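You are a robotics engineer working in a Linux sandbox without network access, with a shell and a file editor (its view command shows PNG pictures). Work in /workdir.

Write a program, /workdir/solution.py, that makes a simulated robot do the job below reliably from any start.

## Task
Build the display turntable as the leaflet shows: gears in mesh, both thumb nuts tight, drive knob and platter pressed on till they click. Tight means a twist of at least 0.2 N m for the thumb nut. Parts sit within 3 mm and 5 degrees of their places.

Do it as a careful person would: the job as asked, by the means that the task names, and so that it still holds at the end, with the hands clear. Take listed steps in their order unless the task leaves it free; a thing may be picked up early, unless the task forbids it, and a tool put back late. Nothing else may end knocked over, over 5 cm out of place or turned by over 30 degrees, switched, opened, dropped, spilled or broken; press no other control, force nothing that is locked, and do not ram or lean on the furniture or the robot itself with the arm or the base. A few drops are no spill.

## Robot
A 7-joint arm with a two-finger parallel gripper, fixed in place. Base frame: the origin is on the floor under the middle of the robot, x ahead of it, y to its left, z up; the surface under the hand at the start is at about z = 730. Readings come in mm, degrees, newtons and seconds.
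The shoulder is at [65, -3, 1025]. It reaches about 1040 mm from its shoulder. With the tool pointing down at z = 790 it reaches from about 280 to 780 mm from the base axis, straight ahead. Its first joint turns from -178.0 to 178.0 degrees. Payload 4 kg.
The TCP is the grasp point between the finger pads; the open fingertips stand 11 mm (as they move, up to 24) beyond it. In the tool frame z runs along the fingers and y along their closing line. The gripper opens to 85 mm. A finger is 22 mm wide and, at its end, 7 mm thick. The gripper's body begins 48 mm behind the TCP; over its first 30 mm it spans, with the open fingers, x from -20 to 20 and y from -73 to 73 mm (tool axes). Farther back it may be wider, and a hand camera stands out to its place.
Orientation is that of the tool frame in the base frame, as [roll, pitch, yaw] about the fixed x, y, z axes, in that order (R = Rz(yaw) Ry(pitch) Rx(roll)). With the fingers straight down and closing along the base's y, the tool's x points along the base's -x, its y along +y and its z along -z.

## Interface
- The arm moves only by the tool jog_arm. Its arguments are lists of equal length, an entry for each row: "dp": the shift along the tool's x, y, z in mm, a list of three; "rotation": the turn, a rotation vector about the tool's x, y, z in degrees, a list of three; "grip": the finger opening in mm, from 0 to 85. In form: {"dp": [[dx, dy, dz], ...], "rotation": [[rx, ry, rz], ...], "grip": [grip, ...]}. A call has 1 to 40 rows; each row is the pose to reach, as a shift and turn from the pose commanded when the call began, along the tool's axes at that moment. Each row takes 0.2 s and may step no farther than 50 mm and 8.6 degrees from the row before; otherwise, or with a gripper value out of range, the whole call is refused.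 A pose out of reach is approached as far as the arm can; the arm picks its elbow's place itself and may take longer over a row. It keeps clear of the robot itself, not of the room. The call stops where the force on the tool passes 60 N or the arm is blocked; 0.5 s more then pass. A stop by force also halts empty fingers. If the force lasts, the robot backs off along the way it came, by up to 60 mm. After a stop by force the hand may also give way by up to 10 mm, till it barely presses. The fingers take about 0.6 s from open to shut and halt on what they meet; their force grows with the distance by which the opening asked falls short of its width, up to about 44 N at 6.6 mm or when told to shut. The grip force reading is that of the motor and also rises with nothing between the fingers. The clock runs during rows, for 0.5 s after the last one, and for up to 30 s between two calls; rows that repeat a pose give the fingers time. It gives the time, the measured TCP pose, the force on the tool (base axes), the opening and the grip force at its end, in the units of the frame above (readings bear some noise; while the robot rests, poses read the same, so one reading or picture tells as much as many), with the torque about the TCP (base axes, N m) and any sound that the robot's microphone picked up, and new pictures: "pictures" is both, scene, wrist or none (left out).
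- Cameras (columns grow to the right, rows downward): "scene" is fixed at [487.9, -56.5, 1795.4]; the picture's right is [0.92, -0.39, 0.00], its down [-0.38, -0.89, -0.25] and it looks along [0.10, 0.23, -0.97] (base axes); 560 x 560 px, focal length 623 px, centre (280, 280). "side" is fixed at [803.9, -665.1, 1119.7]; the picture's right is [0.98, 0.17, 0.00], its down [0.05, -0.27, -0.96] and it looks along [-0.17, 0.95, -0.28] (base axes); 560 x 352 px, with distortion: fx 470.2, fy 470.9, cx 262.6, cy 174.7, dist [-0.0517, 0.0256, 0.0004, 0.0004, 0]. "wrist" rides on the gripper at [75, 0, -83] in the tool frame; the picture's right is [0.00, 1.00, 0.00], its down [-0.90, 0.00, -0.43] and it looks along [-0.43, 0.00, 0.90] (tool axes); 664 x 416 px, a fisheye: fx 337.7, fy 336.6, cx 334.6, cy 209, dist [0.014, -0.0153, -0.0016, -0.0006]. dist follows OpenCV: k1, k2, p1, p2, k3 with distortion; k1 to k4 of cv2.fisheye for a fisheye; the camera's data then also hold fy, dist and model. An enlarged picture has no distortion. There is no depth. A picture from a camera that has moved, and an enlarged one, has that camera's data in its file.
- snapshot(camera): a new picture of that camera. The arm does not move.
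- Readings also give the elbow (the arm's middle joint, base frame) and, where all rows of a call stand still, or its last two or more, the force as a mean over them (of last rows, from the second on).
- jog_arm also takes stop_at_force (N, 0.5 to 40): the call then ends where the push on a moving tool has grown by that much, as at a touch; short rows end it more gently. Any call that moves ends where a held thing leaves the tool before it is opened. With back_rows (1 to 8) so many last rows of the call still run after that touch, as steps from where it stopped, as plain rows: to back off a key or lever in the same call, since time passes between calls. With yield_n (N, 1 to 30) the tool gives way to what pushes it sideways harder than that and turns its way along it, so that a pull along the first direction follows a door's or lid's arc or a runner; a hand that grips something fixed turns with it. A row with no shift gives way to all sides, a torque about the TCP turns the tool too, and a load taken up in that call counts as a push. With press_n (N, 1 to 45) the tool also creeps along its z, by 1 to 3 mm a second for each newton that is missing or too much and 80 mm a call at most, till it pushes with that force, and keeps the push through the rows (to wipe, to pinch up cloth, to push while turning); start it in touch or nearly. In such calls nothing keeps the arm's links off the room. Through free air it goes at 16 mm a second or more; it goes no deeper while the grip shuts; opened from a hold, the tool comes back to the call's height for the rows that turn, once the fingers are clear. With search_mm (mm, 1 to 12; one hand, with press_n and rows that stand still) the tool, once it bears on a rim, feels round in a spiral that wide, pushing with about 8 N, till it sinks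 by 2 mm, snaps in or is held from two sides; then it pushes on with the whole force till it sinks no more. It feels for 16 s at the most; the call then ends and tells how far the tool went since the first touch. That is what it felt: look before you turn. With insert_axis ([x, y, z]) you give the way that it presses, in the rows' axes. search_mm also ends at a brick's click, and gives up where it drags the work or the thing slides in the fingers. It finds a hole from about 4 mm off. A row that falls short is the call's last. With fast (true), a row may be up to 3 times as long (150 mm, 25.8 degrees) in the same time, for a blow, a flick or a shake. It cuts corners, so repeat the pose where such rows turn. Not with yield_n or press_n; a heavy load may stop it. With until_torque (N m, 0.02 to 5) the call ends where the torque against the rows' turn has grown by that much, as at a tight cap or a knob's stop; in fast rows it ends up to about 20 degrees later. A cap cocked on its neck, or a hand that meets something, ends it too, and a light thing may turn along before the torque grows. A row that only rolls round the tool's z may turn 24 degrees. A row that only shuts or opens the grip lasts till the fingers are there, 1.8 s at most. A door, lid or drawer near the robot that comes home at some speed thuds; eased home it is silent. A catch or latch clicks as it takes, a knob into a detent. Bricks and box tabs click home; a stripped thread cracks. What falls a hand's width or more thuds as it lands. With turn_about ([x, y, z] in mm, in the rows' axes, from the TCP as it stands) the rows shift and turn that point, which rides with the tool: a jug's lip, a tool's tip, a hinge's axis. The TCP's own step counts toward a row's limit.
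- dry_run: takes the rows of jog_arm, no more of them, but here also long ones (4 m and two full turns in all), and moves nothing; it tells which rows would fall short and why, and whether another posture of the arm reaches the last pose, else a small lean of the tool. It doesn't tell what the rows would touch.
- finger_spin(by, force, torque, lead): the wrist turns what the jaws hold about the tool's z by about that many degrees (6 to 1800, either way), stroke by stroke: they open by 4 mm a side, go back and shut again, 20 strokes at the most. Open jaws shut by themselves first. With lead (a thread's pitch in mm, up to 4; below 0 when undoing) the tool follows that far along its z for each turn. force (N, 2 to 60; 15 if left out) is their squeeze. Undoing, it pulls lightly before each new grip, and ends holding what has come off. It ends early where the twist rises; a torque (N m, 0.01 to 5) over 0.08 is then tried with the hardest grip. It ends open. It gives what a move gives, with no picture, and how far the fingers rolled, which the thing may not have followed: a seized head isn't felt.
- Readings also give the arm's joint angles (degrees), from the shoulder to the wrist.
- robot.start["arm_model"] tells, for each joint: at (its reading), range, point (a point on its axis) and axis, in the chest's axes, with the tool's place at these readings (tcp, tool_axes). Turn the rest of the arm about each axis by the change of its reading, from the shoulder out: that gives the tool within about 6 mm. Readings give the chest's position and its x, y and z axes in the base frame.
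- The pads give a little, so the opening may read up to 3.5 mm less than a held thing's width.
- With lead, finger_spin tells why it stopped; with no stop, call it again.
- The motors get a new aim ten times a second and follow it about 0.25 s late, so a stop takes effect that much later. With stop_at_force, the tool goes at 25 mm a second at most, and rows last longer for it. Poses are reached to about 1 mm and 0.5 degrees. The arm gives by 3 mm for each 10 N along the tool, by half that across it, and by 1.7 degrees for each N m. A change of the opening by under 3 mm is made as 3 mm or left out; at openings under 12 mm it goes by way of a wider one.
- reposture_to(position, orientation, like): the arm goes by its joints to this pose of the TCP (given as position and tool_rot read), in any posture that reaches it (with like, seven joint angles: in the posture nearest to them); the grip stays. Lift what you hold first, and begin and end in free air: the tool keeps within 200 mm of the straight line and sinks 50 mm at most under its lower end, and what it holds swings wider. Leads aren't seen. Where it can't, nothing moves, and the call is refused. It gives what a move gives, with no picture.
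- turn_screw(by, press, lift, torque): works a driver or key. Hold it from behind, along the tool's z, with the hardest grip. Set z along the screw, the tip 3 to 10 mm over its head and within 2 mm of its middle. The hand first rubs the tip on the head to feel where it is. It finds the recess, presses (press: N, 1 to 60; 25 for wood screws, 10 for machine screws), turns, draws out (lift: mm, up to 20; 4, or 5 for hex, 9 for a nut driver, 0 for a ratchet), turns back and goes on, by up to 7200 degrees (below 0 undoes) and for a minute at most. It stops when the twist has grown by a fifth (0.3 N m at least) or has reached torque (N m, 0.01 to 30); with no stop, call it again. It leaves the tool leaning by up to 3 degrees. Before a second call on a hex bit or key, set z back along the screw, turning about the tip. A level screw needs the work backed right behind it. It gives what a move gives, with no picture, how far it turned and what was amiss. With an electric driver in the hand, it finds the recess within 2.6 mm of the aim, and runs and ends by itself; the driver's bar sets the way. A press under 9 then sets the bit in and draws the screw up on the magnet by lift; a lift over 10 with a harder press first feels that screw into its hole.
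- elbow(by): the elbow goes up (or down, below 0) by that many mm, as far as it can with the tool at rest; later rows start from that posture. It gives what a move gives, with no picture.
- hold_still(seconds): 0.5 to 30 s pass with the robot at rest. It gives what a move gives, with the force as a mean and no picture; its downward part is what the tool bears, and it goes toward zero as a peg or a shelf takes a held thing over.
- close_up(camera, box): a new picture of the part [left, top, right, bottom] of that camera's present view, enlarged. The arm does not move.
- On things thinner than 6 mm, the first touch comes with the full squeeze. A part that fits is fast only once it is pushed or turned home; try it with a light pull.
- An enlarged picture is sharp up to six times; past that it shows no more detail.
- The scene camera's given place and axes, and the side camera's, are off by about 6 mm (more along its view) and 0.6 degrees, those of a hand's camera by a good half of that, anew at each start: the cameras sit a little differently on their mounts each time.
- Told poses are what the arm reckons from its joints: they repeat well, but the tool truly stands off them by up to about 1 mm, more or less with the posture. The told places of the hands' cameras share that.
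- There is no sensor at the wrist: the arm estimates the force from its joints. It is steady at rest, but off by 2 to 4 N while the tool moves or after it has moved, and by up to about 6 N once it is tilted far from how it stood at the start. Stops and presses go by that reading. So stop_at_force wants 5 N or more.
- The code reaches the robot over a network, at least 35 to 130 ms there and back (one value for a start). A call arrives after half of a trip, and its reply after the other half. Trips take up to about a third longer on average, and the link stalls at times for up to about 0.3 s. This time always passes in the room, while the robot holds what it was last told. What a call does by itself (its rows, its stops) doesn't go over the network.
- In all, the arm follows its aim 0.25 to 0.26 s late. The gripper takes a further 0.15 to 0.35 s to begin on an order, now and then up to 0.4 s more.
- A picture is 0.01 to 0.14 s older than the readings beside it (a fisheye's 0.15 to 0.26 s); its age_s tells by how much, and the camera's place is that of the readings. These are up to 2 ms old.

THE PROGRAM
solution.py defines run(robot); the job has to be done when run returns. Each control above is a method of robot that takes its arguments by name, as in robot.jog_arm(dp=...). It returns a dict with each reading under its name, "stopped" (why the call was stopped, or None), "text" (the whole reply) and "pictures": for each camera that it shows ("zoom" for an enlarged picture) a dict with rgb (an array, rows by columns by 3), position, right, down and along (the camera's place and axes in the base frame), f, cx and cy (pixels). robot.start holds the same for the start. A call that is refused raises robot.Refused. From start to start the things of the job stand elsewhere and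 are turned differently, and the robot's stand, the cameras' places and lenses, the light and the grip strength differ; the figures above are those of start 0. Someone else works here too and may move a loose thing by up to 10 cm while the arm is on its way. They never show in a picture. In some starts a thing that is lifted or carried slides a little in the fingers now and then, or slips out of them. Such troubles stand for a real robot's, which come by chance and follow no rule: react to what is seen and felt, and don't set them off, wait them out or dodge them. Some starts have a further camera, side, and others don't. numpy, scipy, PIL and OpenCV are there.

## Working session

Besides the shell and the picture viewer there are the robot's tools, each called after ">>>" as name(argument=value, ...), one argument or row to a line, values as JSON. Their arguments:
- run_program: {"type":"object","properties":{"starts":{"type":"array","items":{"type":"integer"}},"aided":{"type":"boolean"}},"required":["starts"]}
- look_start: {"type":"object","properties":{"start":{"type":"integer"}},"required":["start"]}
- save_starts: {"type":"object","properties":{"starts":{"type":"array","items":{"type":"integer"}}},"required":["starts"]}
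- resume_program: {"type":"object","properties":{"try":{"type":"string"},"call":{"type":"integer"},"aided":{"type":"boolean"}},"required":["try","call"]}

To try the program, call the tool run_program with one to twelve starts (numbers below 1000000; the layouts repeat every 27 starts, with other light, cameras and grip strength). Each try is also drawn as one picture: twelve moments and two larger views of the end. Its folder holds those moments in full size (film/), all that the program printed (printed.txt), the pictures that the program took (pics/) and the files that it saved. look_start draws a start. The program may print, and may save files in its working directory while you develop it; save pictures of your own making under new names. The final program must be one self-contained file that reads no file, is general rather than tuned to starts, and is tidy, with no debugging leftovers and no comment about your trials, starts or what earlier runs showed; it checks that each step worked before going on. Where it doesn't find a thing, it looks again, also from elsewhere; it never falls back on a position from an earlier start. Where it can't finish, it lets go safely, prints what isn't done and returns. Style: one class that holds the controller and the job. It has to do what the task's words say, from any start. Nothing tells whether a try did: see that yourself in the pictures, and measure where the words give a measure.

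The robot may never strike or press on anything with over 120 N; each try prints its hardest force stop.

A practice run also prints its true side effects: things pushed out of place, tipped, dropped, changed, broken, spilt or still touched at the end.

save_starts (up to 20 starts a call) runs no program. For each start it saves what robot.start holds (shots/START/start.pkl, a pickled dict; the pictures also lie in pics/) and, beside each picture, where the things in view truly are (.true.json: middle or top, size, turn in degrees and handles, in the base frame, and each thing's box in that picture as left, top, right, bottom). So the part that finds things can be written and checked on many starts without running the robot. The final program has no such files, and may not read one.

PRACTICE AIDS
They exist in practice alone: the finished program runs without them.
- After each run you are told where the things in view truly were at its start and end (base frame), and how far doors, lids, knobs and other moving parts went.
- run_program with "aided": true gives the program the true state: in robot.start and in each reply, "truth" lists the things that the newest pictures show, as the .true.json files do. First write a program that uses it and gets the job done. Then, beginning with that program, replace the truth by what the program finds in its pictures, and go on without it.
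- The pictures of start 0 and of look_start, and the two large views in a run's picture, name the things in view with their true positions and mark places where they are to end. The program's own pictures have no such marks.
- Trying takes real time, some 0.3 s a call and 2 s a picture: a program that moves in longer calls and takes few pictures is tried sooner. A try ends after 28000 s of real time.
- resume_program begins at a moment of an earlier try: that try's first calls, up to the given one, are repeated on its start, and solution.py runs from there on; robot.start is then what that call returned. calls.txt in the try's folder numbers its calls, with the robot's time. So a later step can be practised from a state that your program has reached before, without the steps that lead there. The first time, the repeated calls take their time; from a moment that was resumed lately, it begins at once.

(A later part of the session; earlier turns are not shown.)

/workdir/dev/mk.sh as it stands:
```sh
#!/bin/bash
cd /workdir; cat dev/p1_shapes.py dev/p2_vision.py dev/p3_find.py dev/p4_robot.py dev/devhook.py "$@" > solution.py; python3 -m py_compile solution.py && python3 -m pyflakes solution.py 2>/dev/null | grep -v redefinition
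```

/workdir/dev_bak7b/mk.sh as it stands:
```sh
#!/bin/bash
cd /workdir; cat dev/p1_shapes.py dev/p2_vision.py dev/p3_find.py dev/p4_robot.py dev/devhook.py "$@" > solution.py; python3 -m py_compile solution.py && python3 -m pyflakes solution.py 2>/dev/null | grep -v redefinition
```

```bash
cd /workdir; sed -n 420,740p dev/p4_robot.py
```

```text
        for rank, pose in enumerate(islice(self.likely_places(view, body, [ground]), 4)):
            seen = best_fit(view, body, resting_poses(body, pose, self.mat), 5)
            if likeness(view, body, seen) > 0.55:
                pose = seen.pose
            elif rank or not body.teeth or not self.missing(kind):
                continue
            self.note('candidate', kind, seen, likeness(view, body, seen))
            pose = self.measure_part(kind, [pose] + resting_poses(body, pose, self.mat), 4)
            if pose is None or not self.is_vacant(body, pose):
                continue
            if not self.missing(kind):
                self.forget(min((thing for thing in self.loose if thing.kind == kind),
                                key=lambda thing: norm(thing.pose[:3, 3] - pose[:3, 3])))
            self.loose.append(SimpleNamespace(kind=kind, pose=pose))
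            if not self.missing(kind):
                return

    def glance(self, body, views, guess):
        """Adds a close-up of a part that lies anyhow about the guess to the views; gives its fit and its likeness."""
        views.append(self.close_up(middle_of(body, guess), body.radius + body.height / 3 + 26))
        seen = fit_tumbled(views, body, guess, 20)
        self.note('glance', len(views), seen, middle_of(body, seen.pose), tilt_of(seen.pose), colour_share(views[-1], body, seen.pose))
        return seen.pose, likeness(views[-1], body, seen)

    def note_fallen(self, view, kind, ground):
        """Notes a part of the kind that lies anyhow, also on top of things, if views from two sides agree on it."""
        body, step, grounds, guesses, leads = SHAPES[kind], STEPS[len(self.done)], [ground], [], []
        if norm((ground[0] - self.base)[:2, 3]) < 250:
            grounds += [(self.base @ frame(UP * z), PLATE_HALF + 0.8 * body.radius) for z in (PLATE_TOP, 26, 46)]
            guesses.append(self.base @ frame((step.x, 0, step.mouth - 4)))
        for guess in (*guesses, *islice(self.likely_places(view, body, grounds, True), 5)):
            views = []
            leads.append((*self.glance(body, views, guess), views))
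        for pose, like, views in sorted(leads, key=lambda lead: -lead[1])[:2]:
            for turn in (60, -60, 0):
                middle = middle_of(body, pose)
                yaw = self.bearing(middle) + turn
                if like > 0.5 and self.go_and_face(middle, 190, yaw, lean_towards(yaw, 10)):
                    pose, like = self.glance(body, views, pose)
                    if like > 0.8 and self.is_at_rest(body, pose):
                        self.loose.append(SimpleNamespace(kind=kind, pose=pose))
                        return

    def look_around(self, centre, half, kinds, dropped=None):
        """Looks for parts of these kinds within half of the centre; the dropped kind may lie anyhow."""
        view = self.snapshot()
        ground = upright((*centre[:2], self.mat[2, 3]), heading(self.mat[:3, 0])), (half, half)
        for kind in kinds:
            self.note_standing(view, kind, ground)
        if dropped and self.missing(dropped):
            self.note_fallen(view, dropped, ground)

    def forget(self, thing):
        self.loose = [other for other in self.loose if other is not thing]

    def lose(self, thing):
        """Gives up what was known of the part, but for where to begin looking for it."""
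        self.forget(thing)
        self.lost_at[thing.kind] = thing.pose[:3, 3]

    def survey(self, places, views, dropped=None):
        """Looks at one place after another till no part is missing, or none of the dropped kind."""
        for distance, turn in views:
            for place in sorted(places, key=lambda place: norm(place - self.tool[:3, 3])):
                kinds = [kind for kind in SHAPES if self.missing(kind)]
                if not kinds or dropped and dropped not in kinds:
                    return
                if self.go_and_face(place, distance, self.bearing(place) + turn):
                    self.look_around(place, 220, kinds, dropped)

    def mat_places(self):
        return [carry(self.mat, (x, y, 0)) for x, y in SURVEY_PLACES]

    def search(self, kind):
        """Looks for a missing part from several sides: where it went missing, then all over the mat."""
        if kind in self.lost_at:
            self.survey([np.r_[self.lost_at.pop(kind)[:2], self.mat[2, 3]]], SURVEY_VIEWS, kind)
        self.survey(self.mat_places() + [self.base[:3, 3]], SURVEY_VIEWS, kind)

    # ------------------------------------------------------------ picking up and putting down

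    def grasp_pose(self, body, option):
        """The tool, so turned, placed where its pads cover the most of the grip; None if they cannot."""
        width, *ends = option.grip
        tip, middle = finger_reach(width), carry(option.pose, (option.along, 0, np.mean(ends)))
        axis = option.pose[:3, 2] @ option.tool[:3, :3]
        offsets = np.array(list(product(np.arange(-14.0, 14.5), [0], tip + np.arange(-20, 6, 0.25))))
        origins = middle - carry(option.tool, offsets)
        corners = carry(option.tool, list(product((-11, 11), (-width / 2 - 15, width / 2 + 15), (tip, tip - 35))))
        free = origins[:, 2] + corners[:, 2].min() > max(self.mat[2, 3], lowest(body, option.pose)) + 1.5
        ledges = [(radius, z) for _, radius, *zs in body.drums if radius > width / 2 + 0.5 for z in zs]
        for radius, z in ledges + ([] if option.slant else [(width, ends[0])]):
            chord = np.linspace(-1, 1, 11) * np.sqrt(radius ** 2 - width ** 2 / 4)
            points = offsets[:, None] + axis * (z - np.mean(ends)) + np.outer(chord, np.cross((0, 1, 0), axis))
            free &= ~((np.abs(points[..., 0]) < 12.7) & (points[..., 2] < tip + 1.7)).any(axis=1)
        band = offsets[:, None] + np.outer(np.linspace(*ends, 25) - np.mean(ends), axis)
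        cover = ((np.abs(band[..., 0]) < 10) & (band[..., 2] < tip - 2 * abs(axis[0]))).mean(axis=1) * free
        best = np.argmax(cover - 0.002 * norm(offsets - (0, 0, tip - 10), axis=1))
        return shifted(option.tool, origins[best]) if cover[best] * np.ptp(ends) > 4 else None

    def grasp_options(self, thing, keep):
        """The ways to close the fingers square to the part's axis, at any slant to it; the handiest first."""
        body, bearing, options = SHAPES[thing.kind], self.bearing(thing.pose[:3, 3]), []
        angles = np.array(list(product((0, 180), range(-40, 41, 10)) if body.lines else product(
            np.arange(0, 360, 7.5), [slant for slant in range(-176, 181, 4) if abs(slant) != 4])))
        for pose in [thing.pose] + [flipped(body, thing.pose)] * (thing.kind == 'spacer'):
            axis = pose[:3, 2]
            closing = pose[:3, 1] if body.lines else unit(np.cross(axis, level(bearing) if abs(axis[2]) > 0.9 else UP))
            turns = (Rotation.from_matrix(np.column_stack([np.cross(closing, axis), closing, axis]))
                     * Rotation.from_euler('ZY', angles * (1, -1), degrees=True))
            tools = turns.as_matrix() * (1, -1, -1)
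            yaws = 2 * np.degrees(np.arctan2(*turns.as_quat()[:, 2:].T))
            rises, slants = np.degrees(np.arcsin(np.clip(tools[:, 2], -1, 1))), angles[:, 1]
            costs = ((np.abs(slants) + np.abs(rises[:, 1])) / 6 + 4 * (slants != 0) + 3 * (rises[:, 0] < -10)
                     + np.abs(wrap(yaws - bearing)) / 60)
            if keep is not None:
                costs += np.degrees(Rotation.from_matrix(keep.tool[:3, :3].T @ tools).magnitude()) / 15
            spans = norm(middle_of(body, pose) - tools[..., 2] * self.hand_length - self.shoulder, axis=1)
            for i in np.flatnonzero((rises[:, 2] < -10) & (rises[:, 0] > -47) & (spans < self.arm_length + 25)):
                tool = np.eye(4)
                tool[:3, :3] = tools[i]
                options += [SimpleNamespace(cost=costs[i] + 5 * rank + bool(along) * 12 + abs(along) / 30, pose=pose,
                                            tool=tool, slant=slants[i], grip=grip, along=along)
                            for rank, grip in enumerate(body.grips)
                            for along in (range(-105, 106, 15) if body.lines else (0,))]
        return sorted(options, key=lambda option: option.cost)

    def plan_grasp(self, thing, keep=None):
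        """The best free grasp, near the one to keep; along the part's axis if there is room. None if there is none."""
        body, best = SHAPES[thing.kind], None
        for option in self.grasp_options(thing, keep):
            if best is not None and option.cost > best.cost:
                break
            grasp = self.grasp_pose(body, option)
            if grasp is None:
                continue
            yaw, lean = yaw_and_lean(grasp)
            near = shifted(grasp, 32 * (UP if tilt_of(option.pose) < 25 else -grasp[:3, 2]))
            above = hand_pose(grasp[:3, 3] + UP * (80 - norm(lean) / 3) - grasp[:3, 2] * norm(lean) * 0.7,
                              yaw, unit(lean) * min(norm(lean), 55))
            for spare in (16, 9) if self.reachable(grasp) and self.reachable(above) else ():
                opening = option.grip[0] + spare
                gap = self.clearance([grasp, near, above], opening, but=thing)
                cost = option.cost + 0.3 * max(0, 16 - gap) + 2 * max(0, 6 - gap) + (16 - spare) / 5
                if gap > 1.5 and (best is None or cost < best.cost):
                    best = SimpleNamespace(**{**vars(option), 'cost': cost}, grasp=grasp, near=near, above=above,
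                                           opening=opening, gap=gap)
        return best

    def start_of_push(self, thing, tip, way, tool):
        """The tool, so turned, with its shut fingers just short of the part on the way to the point tip."""
        body, balls = SHAPES[thing.kind], hand_balls(0)
        pose, backs = shifted(tool, tip - tool[:3, 2] * finger_reach(0)), np.arange(0, 2 * body.radius + 60, 2)
        points = carry(pose, balls[:, :3]) - way * backs[:, None, None]
        gaps = distance_to(body, thing.pose, points.reshape(-1, 3)).reshape(len(backs), -1) - balls[:, 3]
        return shifted(pose, -way * (backs[gaps.min(axis=1) < 2.5].max(initial=0) + 2))

    def plan_push(self, thing):
        """Where the shut fingers go down beside the part, and the push from there that leaves it the most room.

        A part is pushed at its foot, and along its axis if it lies; the bar on its edge is pushed over.
        """
        body, best = SHAPES[thing.kind], None
        hull, middle = carry(thing.pose, body.hull), middle_of(body, thing.pose)
        best_z = self.mat[2, 3] + (21 if body.lines and tilt_of(thing.pose) > 70 else 0)
        for way in carry(upright((0, 0, 0), heading(thing.pose[:3, 0])), circle(1, 12)):
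            rooms = [np.min([distance_to(*each, hull + way * PUSH * share) for each in self.obstacles(thing)], axis=0)
                     for share in (0, 0.2, 0.5, 1)]
            if np.min(rooms) < min(rooms[0].min() - 1, 2) or beyond_mat(self.mat, middle + way * PUSH).max() > -20:
                continue
            undoes = way @ self.last_push < -PUSH / 2
            worth = np.minimum(rooms[-1], 30).mean() + 3 * abs(way @ thing.pose[:3, 2]) - 30 * undoes
            for z, tilt, along, turn in product(np.arange(self.mat[2, 3] + 2.5, hull[:, 2].max() - 3, 2), (0, 15),
                                                (0, -112, 112) if body.lines else (0,), range(0, 360, 90)):
                merit = worth - abs(z - best_z) / 3 - tilt / 10 - abs(along) / 50
                if best is not None and merit + 4 <= best[0] or z < self.mat[2, 3] + tilt / 4:
                    continue
                tool = hand_pose((0, 0, 0), heading(way) + turn, lean_towards(heading(self.mat[:3, 1]), tilt))
                start = self.start_of_push(thing, np.r_[(middle + thing.pose[:3, 0] * along)[:2], z], way, tool)
                poses = [shifted(start, by) for by in (UP * 70, UP * 20, *np.outer(np.linspace(0, PUSH, 6), way))]
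                gap = self.clearance(poses, 0, but=thing) if all(map(self.reachable, poses)) else 0
                if gap > 1 and (best is None or merit + min(gap, 4) > best[0]):
                    best = merit + min(gap, 4), start, way * PUSH
        if best is None:
            raise RuntimeError(f'there is no way to get at the {thing.kind}')
        return best[1:]

    def push_clear(self, thing):
        """Pushes the part gently away from what hems it in; it has to be looked for anew after that."""
        try:
            start, push = self.plan_push(thing)
            self.note('plan push', thing.kind, thing.pose, start, push)
            self.set_grip(0)
            self.travel(shifted(start, UP * 30))
        finally:
            self.lose(thing)
        self.last_push = push
        if self.feel_to(start, 3):
            self.feel_to(shifted(start, push), 3)
        self.line_to(self.aloft(shifted(self.aim, -push / 10)), 10)

    def choose(self, kind):
        """The part to take next and its grasp: one of the kind, or a neighbour that is in its way.

        A part that leaves no room for the fingers is pushed into the open first.
        """
        for _ in range(4):
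            if self.missing(kind):
                self.search(kind)
            things = sorted((thing for thing in self.loose if thing.kind == kind),
                            key=lambda thing: norm(thing.pose[:3, 3] - self.shoulder))
            if not things:
                raise LookupError(f'the {kind} is not to be found')
            for thing in things:
                if plan := self.plan_grasp(thing):
                    return thing, plan
            for other in [other for other in self.loose if other.kind != kind]:
                self.forget(other)
                blocks = self.plan_grasp(things[0]) is not None
                self.loose.append(other)
                if blocks and (plan := self.plan_grasp(other)):
                    return other, plan
            self.push_clear(things[0])
        raise RuntimeError(f'there is no free grasp on the {kind}')

    def approach(self, thing, plan):
        """Takes the hand over the part and looks at it and its neighbours anew; gives the grasp, if there is one."""
        self.note('plan', thing.kind, thing.pose, plan.grasp, plan.slant, plan.gap, plan.opening)
        self.travel(plan.above, plan.opening)
        poses = [thing.pose] + resting_poses(SHAPES[thing.kind], thing.pose, self.mat)
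        pose = self.measure_part(thing.kind, poses, 12, thing)
        if pose is None:
            self.lose(thing)
        else:
            thing.pose = pose
        self.look_around(thing.pose[:3, 3], 130,
                         [kind for kind in SHAPES if any(step.kind == kind for step in STEPS[len(self.done):])])
        return self.plan_grasp(thing, plan) if any(other is thing for other in self.loose) else None

    def pick(self, thing, plan):
        """Picks up the part; from the base it pulls no harder than a loose part needs."""
        kind, width = thing.kind, plan.grip[0]
        if norm(rotation_of(inverse(self.aim) @ plan.above)) > 8:
            self.travel(plan.above)
        self.line_to(plan.near, rest=0, grip=plan.opening)
        if not self.feel_to(plan.grasp, 4):
            if norm((self.tool - plan.grasp)[:3, 3]) > 3:
                raise RuntimeError(f'the fingers have met something at the {kind}')
            self.line_to(shifted(self.aim, UP))
        self.set_grip(0)
        if not -4.5 < self.reply['opening'] - width < 2.5:
            self.set_grip(plan.opening)
            raise RuntimeError(f'the fingers have not closed on the {kind}')
        self.held = SimpleNamespace(kind=kind, width=width, pose=inverse(self.tool) @ plan.pose)
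        self.held.pose = shifted(self.held.pose, -carry(self.held.pose, UP * np.mean(plan.grip[1:])) * (0, 1, 0))
        self.forget(thing)
        start, lifted = self.aim, shifted(self.aim, UP * 25)
        guard = {'stop_at_force': 9} if lowest(SHAPES[kind], plan.pose) > self.mat[2, 3] + 8 else {}
        if not self.jog(self.path(start, [lifted], 8) + self.path(lifted, [plan.above]) + [plan.above] * 2, **guard):
            self.line_to(start, 5)
            self.let_go()
            raise RuntimeError(f'the {kind} is stuck')
        self.measure_held()

    def holding(self, point, yaw):
        """The tool pose that has the held part upright with its foot at the point, turned to yaw."""
        return upright(point, yaw) @ inverse(self.held.pose)

    def part_yaw(self, hand_yaw):
        """The yaw of the held part, upright, when the hand's camera is towards hand_yaw."""
        return hand_yaw - yaw_and_lean(inverse(self.held.pose))[0]

    def let_go(self, spare=9.0):
        """Takes the load off the held part, opens the fingers and rises clear of it."""
        width, self.lost_at[self.held.kind] = self.held.width, self.tool[:3, 3]
        self.line_to(self.tool, rest=1)
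        self.held = None
        self.set_grip(width + spare)
        self.line_to(self.aloft(shifted(self.aim, UP * 30)), 15, rest=0)

    def lowered(self, yaw, tilt):
        """The tool pose, with that yaw and lean, at which the held part touches down about the origin."""
        tool = hand_pose((0, 0, 0), yaw, lean_towards(yaw, tilt))
        hull = carry(tool @ self.held.pose, SHAPES[self.held.kind].hull)
        return shifted(tool, -np.r_[hull[:, :2].mean(axis=0), hull[:, 2].min()])

    def plan_put_down(self):
        """The tool pose that sets the held part on a free place of the mat where it is easy to take anew.

        The part stands there if the hand can lean so far that it rights itself; else it lies on its side.
        """
        body, standing, opening = SHAPES[self.held.kind], lean_to_stand(self.held.pose), self.held.width + 16
        balls = np.array([ball for ball in hand_balls(opening) if ball[3] > 8])
        for off in (*np.arange(0, body.rights_from, 7), *body.topples[:1]):
            tilt = standing - np.sign(standing) * off
            if (carry(self.lowered(0, tilt), balls[:, :3])[:, 2] - balls[:, 3]).min() > 4.5:
                break
        lying, best = off > body.rights_from, None
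        margin = (body.radius, body.width) if body.lines else body.radius + 20
        places = level_grid(self.mat, MAT_HALF - margin, 25.0).reshape(-1, 3)
        costs = np.abs(norm(places - self.shoulder, axis=1) - 690) / 30 + norm(places - self.tool[:3, 3], axis=1) / 60
        for place, cost in zip(places[np.argsort(costs)], np.sort(costs)):
            bearing = self.bearing(place)
            yaws = heading(self.mat[:3, 0]) + np.array([0, 180]) if body.lines else bearing + np.arange(-150, 151, 30)
            for yaw in yaws:
                worth = -cost - abs(wrap(yaw - bearing)) / 45
                if best is not None and worth + 25 < best[0]:
                    continue
                goal = shifted(self.lowered(yaw, tilt), place)
                toward = heading(-(goal @ self.held.pose)[:3, 2]) if lying else yaw if body.lines else bearing
                again = hand_pose(place + UP * 35, toward, lean_towards(toward, 50 * lying))
                if all(map(self.reachable, (goal, shifted(goal, UP * 80), again, shifted(again, UP * 90)))):
                    gap = min(self.clearance([goal], opening, ground=False),
                              self.clearance([again], body.width + 16, cargo=False, ground=False))
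                    if gap > 4 and (best is None or worth + min(gap, 25) > best[0]):
                        best = worth + min(gap, 25), goal
        if best is None:
            raise RuntimeError(f'there is no free place for the {self.held.kind}')
        return best[1]

    def put_down(self):
```

```bash
cd /workdir; sed -n 740,1010p dev/p4_robot.py; dev/mk.sh; ls -la solution.py
```

```text
    def put_down(self):
        goal, kind, body = self.plan_put_down(), self.held.kind, SHAPES[self.held.kind]
        self.travel(shifted(goal, UP * 30))
        self.feel_to(shifted(goal, -UP * 2), 2)
        pose = self.tool @ self.held.pose
        self.note('put down', pose)
        if tilt_of(pose) < body.rights_from + 5:
            pose = upright((*pose[:2, 3], self.mat[2, 3]), heading(pose[:3, 0]))
        self.let_go(16)
        self.loose.append(SimpleNamespace(kind=kind, pose=pose))

    def fetch(self, kind):
        """Ends with a part of the kind square in the fingers; one that had to be taken otherwise is taken anew."""
        for _ in range(8):
            if self.held is not None:
                self.put_down()
            thing, plan = self.choose(kind)
            plan = self.approach(thing, plan)
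            if plan is not None:
                self.pick(thing, plan)
                if (thing.kind == kind and self.held.width == SHAPES[kind].width and not plan.along
                        and tilt_of(frame(rotation=(180, 0, 0)) @ self.held.pose) < 6):
                    return
        raise RuntimeError(f'the {kind} does not come to sit square in the fingers')

    # ------------------------------------------------------------ building

    def place_of(self, step, z):
        return carry(self.base, (step.x, 0, z))

    def spare_reach(self, base):
        """How much of its reach the arm has left with the hand upright over the base's farther post."""
        return self.arm_length - max(norm(self.reach_to(hand_pose(carry(base, (x, 0, 100)), 0))) for x in POSTS)

    def plan_slide(self):
        """The short shift of the base towards the robot that gains enough reach and leaves the most room."""
        def merit(shift):
            base = shifted(self.base, shift)
            plate = level_grid(shifted(base, UP * 4), PLATE_HALF, 5.0).reshape(-1, 3)
            room = min(distance_to(*obstacle, plate).min() for obstacle in self.obstacles(self.base))
            return min(self.spare_reach(base), 1.5 * SPARE_REACH) + 0.3 * min(room, 15) - 0.1 * norm(shift)

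        bearing = self.bearing(self.base[:3, 3])
        return max((-level(bearing + turn) * length for turn in range(-45, 46, 15) for length in range(10, 39, 4)),
                   key=merit)

    def slide_base_nearer(self):
        """Slides the bare base over the mat by its middle pin."""
        pin, shift = self.place_of(STEPS[1], WASHER_TOP + 2 + finger_reach(0)), self.plan_slide()
        grasp = max((hand_pose(pin, self.facing() + turn) for turn in (0, 45, -45, 90, -90)),
                    key=lambda pose: min(self.clearance([pose], 22, but=self.base), 10))
        self.note('slide', shift, grasp, self.spare_reach(self.base))
        self.travel(self.aloft(grasp), 22)
        if self.feel_to(grasp, 4):
            self.set_grip(0)
            for _ in range(2):
                self.line_to(shifted(self.aim, (shift + (grasp - self.tool)[:3, 3]) * (1, 1, 0)), 3, stop_at_force=30)
            self.line_to(self.tool, rest=1)
            self.set_grip(22)
            self.base = shifted(self.base, (self.tool - grasp)[:3, 3] * (1, 1, 0))
        self.line_to(self.aloft(self.aim), 10)
        self.find_base_anew()

    def stand_off(self, step, yaw):
        """The tool pose short of the step's place from which the camera sees that place past the held part."""
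        body = SHAPES[step.kind]
        over = self.holding(self.place_of(step, max(FLY_HEIGHT, step.mouth + 20)), yaw)
        back = level(self.facing()) * 55 if body.lines else level(yaw_and_lean(over)[0]) * max(55, body.radius + 20)
        return shifted(over, -back)

    def plan_insertion(self, step):
        """The yaw of the held part at which the hand has the most room to set it on and let it go."""
        body = SHAPES[step.kind]
        if body.lines:
            return heading(self.base[:3, 0])
        best = None
        for turn in range(-105, 106, 15):
            yaw = self.part_yaw(self.facing() + turn)
            poses = [self.holding(self.place_of(step, z), yaw) for z in (step.seat, step.mouth + 20)]
            poses.append(self.stand_off(step, yaw))
            if all(self.reachable(pose, 3) for pose in poses):
                merit = min(self.clearance(poses, body.width + 9, cargo=False), 6) - abs(turn) / 40
                if best is None or merit > best[0]:
                    best = merit, yaw
        if best is None:
            raise RuntimeError(f'the place of the {step.kind} is out of reach')
        return best[1]

    def meshing_yaw(self, step, view, yaw):
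        """The yaw nearest to the given one at which the held gear's teeth fall between its neighbour's."""
        teeth = SHAPES[step.kind].teeth
        if not teeth or not self.fitted:
            return yaw
        mate, line = self.fitted[-1], heading(self.base[:3, 0])
        phase, clarity = tooth_phase(view, SHAPES[mate.kind], upright(self.place_of(mate, mate.seat)))
        self.note('mate', phase, clarity)
        meshed = line + 180 / teeth - (phase - line - 180) * SHAPES[mate.kind].teeth / teeth
        return yaw + wrap(meshed - yaw, 360 / teeth) if clarity > 0.3 else yaw

    def height_of_held(self):
        return carry(inverse(self.base) @ self.tool, self.held.pose[:3, 3])[2]

    def set_on(self, step):
        """Lowers the held part onto its pin, post or shaft till it rests there.

        Stopped at the mouth, it is tried a little aside; caught on the way down, it is stirred and a gear is turned.
        """
        body, yaw = SHAPES[step.kind], self.plan_insertion(step)
        self.travel(self.stand_off(step, yaw))
        self.measure_held()
        view = self.measure_base(step)
        yaw = heading(self.base[:3, 0]) if body.lines else self.meshing_yaw(step, view, yaw)
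        self.line_to(self.holding(self.place_of(step, max(FLY_HEIGHT - 8, step.mouth + 12)), yaw), rest=0)
        self.line_to(self.holding(self.place_of(step, step.mouth + 6), yaw), 10, rest=3)
        self.measure_held()
        self.note('hover', inverse(self.base) @ self.tool @ self.held.pose)
        self.clicked = False
        z, aside, jams = step.mouth + 6, np.zeros(3), 0
        for nudge in (*circle(1.3, 4), *circle(2.4, 6)):
            heights = np.r_[np.arange(z, step.rest - 2.5, -1.5), [step.rest - 2.5] * 3]
            poses = [self.holding(self.place_of(step, height) + aside, yaw) for height in heights]
            self.line_to(poses[0])
            self.jog(poses[1:], stop_at_force=9)
            self.note('down', inverse(self.base) @ self.tool @ self.held.pose)
            if step.rest + 1.8 <= self.height_of_held() < step.mouth - 3:
                self.jog([self.aim] * 3, press_n=9, search_mm=3)
                self.aim, jams = self.tool.copy(), jams + 1
                yaw += 110 / body.teeth if body.teeth else 0
                self.note('down searched', inverse(self.base) @ self.tool @ self.held.pose)
            else:
                aside = nudge
            if self.height_of_held() < step.rest + 1.8:
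                return
            if jams == 5:
                break
            z = self.height_of_held() + 3
        raise RuntimeError(f'the {step.kind} does not go on')

    def press_home(self, step):
        """Presses the held part straight down till it clicks."""
        start, idle = self.tool.copy(), self.reply['force'][2]
        for _ in range(20):
            if self.clicked or self.reply['force'][2] - idle > MOST_PUSH - 5:
                break
            drift = (self.tool - start)[:3, 3] * (1, 1, 0)
            self.line_to(shifted(self.aim, -drift - UP * 2.5), 1.5)
        self.line_to(shifted(start, UP * (self.tool - start)[2, 3]), 5)
        if not self.clicked:
            raise RuntimeError(f'the {step.kind} has not clicked')

    def height_in_place(self, step):
        """Looks at the part's place, if need be from more sides; gives the height of its foot if it sits there.

        A part that lies there amiss is noted as a loose part.
        """
        others, place, amiss = [other for other in self.fitted if other is not step], self.place_of(step, step.seat), []
        self.loose = [thing for thing in self.loose
                      if thing.kind != step.kind or norm((thing.pose[:3, 3] - place)[:2]) > 9]
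        beside = hand_pose(self.place_of(step, 70) - level(self.facing()) * 45, self.facing())
        heights = sorted({step.seat, step.rest, (step.seat + step.rest) / 2, step.seat + 7, step.mouth})
        for turn in (0, 60):
            self.fitted = others + [step]
            try:
                if not turn or not self.go_and_face(place, 200, self.facing() + turn):
                    self.travel(self.aloft(beside))
            finally:
                self.fitted = others
            pose = self.measure_part(step.kind, [self.base @ frame((step.x, 0, z)) for z in heights], 3)
            if pose is not None:
                x, y, z = carry(inverse(self.base), pose[:3, 3])
                if (np.hypot(x - step.x, y) < 2.5 and step.seat - 3.5 < z < step.rest + 3.5 and tilt_of(pose) < 10
                        and (self.clicked or step.kind not in PUSH_FITS)):
                    self.fitted.append(step)
                    return z
                amiss = [SimpleNamespace(kind=step.kind, pose=pose)]
        self.loose += amiss
        return None

    def twist_on_nut(self):
        """Grips the nut and turns it on a little; gives the twist that this takes."""
        opening = self.grip
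        self.set_grip(0)
        before = self.reply['torque'][2]
        self.jog([self.aim @ upright((0, 0, 0), turn) for turn in (1, 2, 3, 4, 4)])
        during = self.reply['torque'][2]
        self.set_grip(opening)
        return during - (before + self.reply['torque'][2]) / 2

    def tighten(self, step, height):
        """Spins the nut down its post from that height till it is tight."""
        width = SHAPES[step.kind].width

        def around_nut(yaw, lift=0.0):
            return hand_pose(self.place_of(step, max(height, step.seat) + 3.3 + finger_reach(width) + lift), yaw)

        self.travel(around_nut(self.facing(), 25), width + 10)
        if not self.feel_to(around_nut(self.facing()), 4):
            raise RuntimeError('the fingers have met something at the thumb nut')
        for _ in range(7):
            reply = self.read(self.robot.finger_spin(by=1800, torque=NUT_TWIST, lead=0.8 * THREAD_PITCH))
            self.aim, self.grip = self.tool.copy(), reply['opening']
            height -= reply['fingers rolled'] / 360 * THREAD_PITCH
            if reply['stopped'] or height < step.seat:
                twist = self.twist_on_nut()
                self.note('twist', twist, height)
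                if twist > LEAST_NUT_TWIST:
                    return
            self.line_to(around_nut(yaw_and_lean(self.aim)[0]))
        raise RuntimeError('the thumb nut does not get tight')

    def carry_out(self, step):
        """Gets the step's part onto its place and fastens it there."""
        self.clicked = False
        for attempt in range(ATTEMPTS):
            try:
                height = self.height_in_place(step) if attempt and self.held is None else None
                if height is None:
                    self.fetch(step.kind)
                    self.set_on(step)
                    if step.kind in PUSH_FITS:
                        self.press_home(step)
                    self.let_go()
                    height = self.height_in_place(step)
                if height is not None and step.kind == 'thumb nut':
                    self.tighten(step, height)
                    self.line_to(self.aloft(self.aim), 15, rest=0)
                    height = self.height_in_place(step)
                if height is None or height > step.seat + 3.5:
                    raise RuntimeError(f'the {step.kind} does not sit in its place')
                self.lost_at.pop(step.kind, None)
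                self.done.append(step)
                return
            except RuntimeError as trouble:
                print(f'{trouble}; trying again')
                self.note('TROUBLE', trouble)
                self.line_to(self.aloft(self.aim), 10)
        raise RuntimeError(f'giving up on the {step.kind}')

    def withdraw(self):
        """Puts down what the hand still holds and takes the hand clear of everything."""
        if self.held is not None:
            self.put_down()
        if self.base is not None:
            self.line_to(self.aloft(self.aim), 15, rest=0)
            self.travel(hand_pose(carry(self.mat, (0, -170, 200)), self.bearing(self.mat[:3, 3])))

    def assemble(self):
        self.straighten_arm()
        self.get_bearings()
        self.measure_leaflet()
        self.survey(self.mat_places(), SURVEY_VIEWS[:1])
        for _ in range(3):
            if self.spare_reach(self.base) < SPARE_REACH:
                self.slide_base_nearer()
        for step in STEPS:
            self.carry_out(step)

    def build(self):
        for stage in (self.assemble, self.withdraw):
            try:
                stage()
            except (RuntimeError, LookupError, self.robot.Refused) as trouble:
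                print(f'Stopped: {trouble}.')
        undone = [step.kind for step in STEPS[len(self.done):]]
        print('Not done: ' + ', '.join(undone) if undone else 'The turntable is built.')


def run(robot):
    TurntableBuilder(robot).build()
-rw-r--r-- 1 agent agent 93682 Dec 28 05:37 solution.py
```

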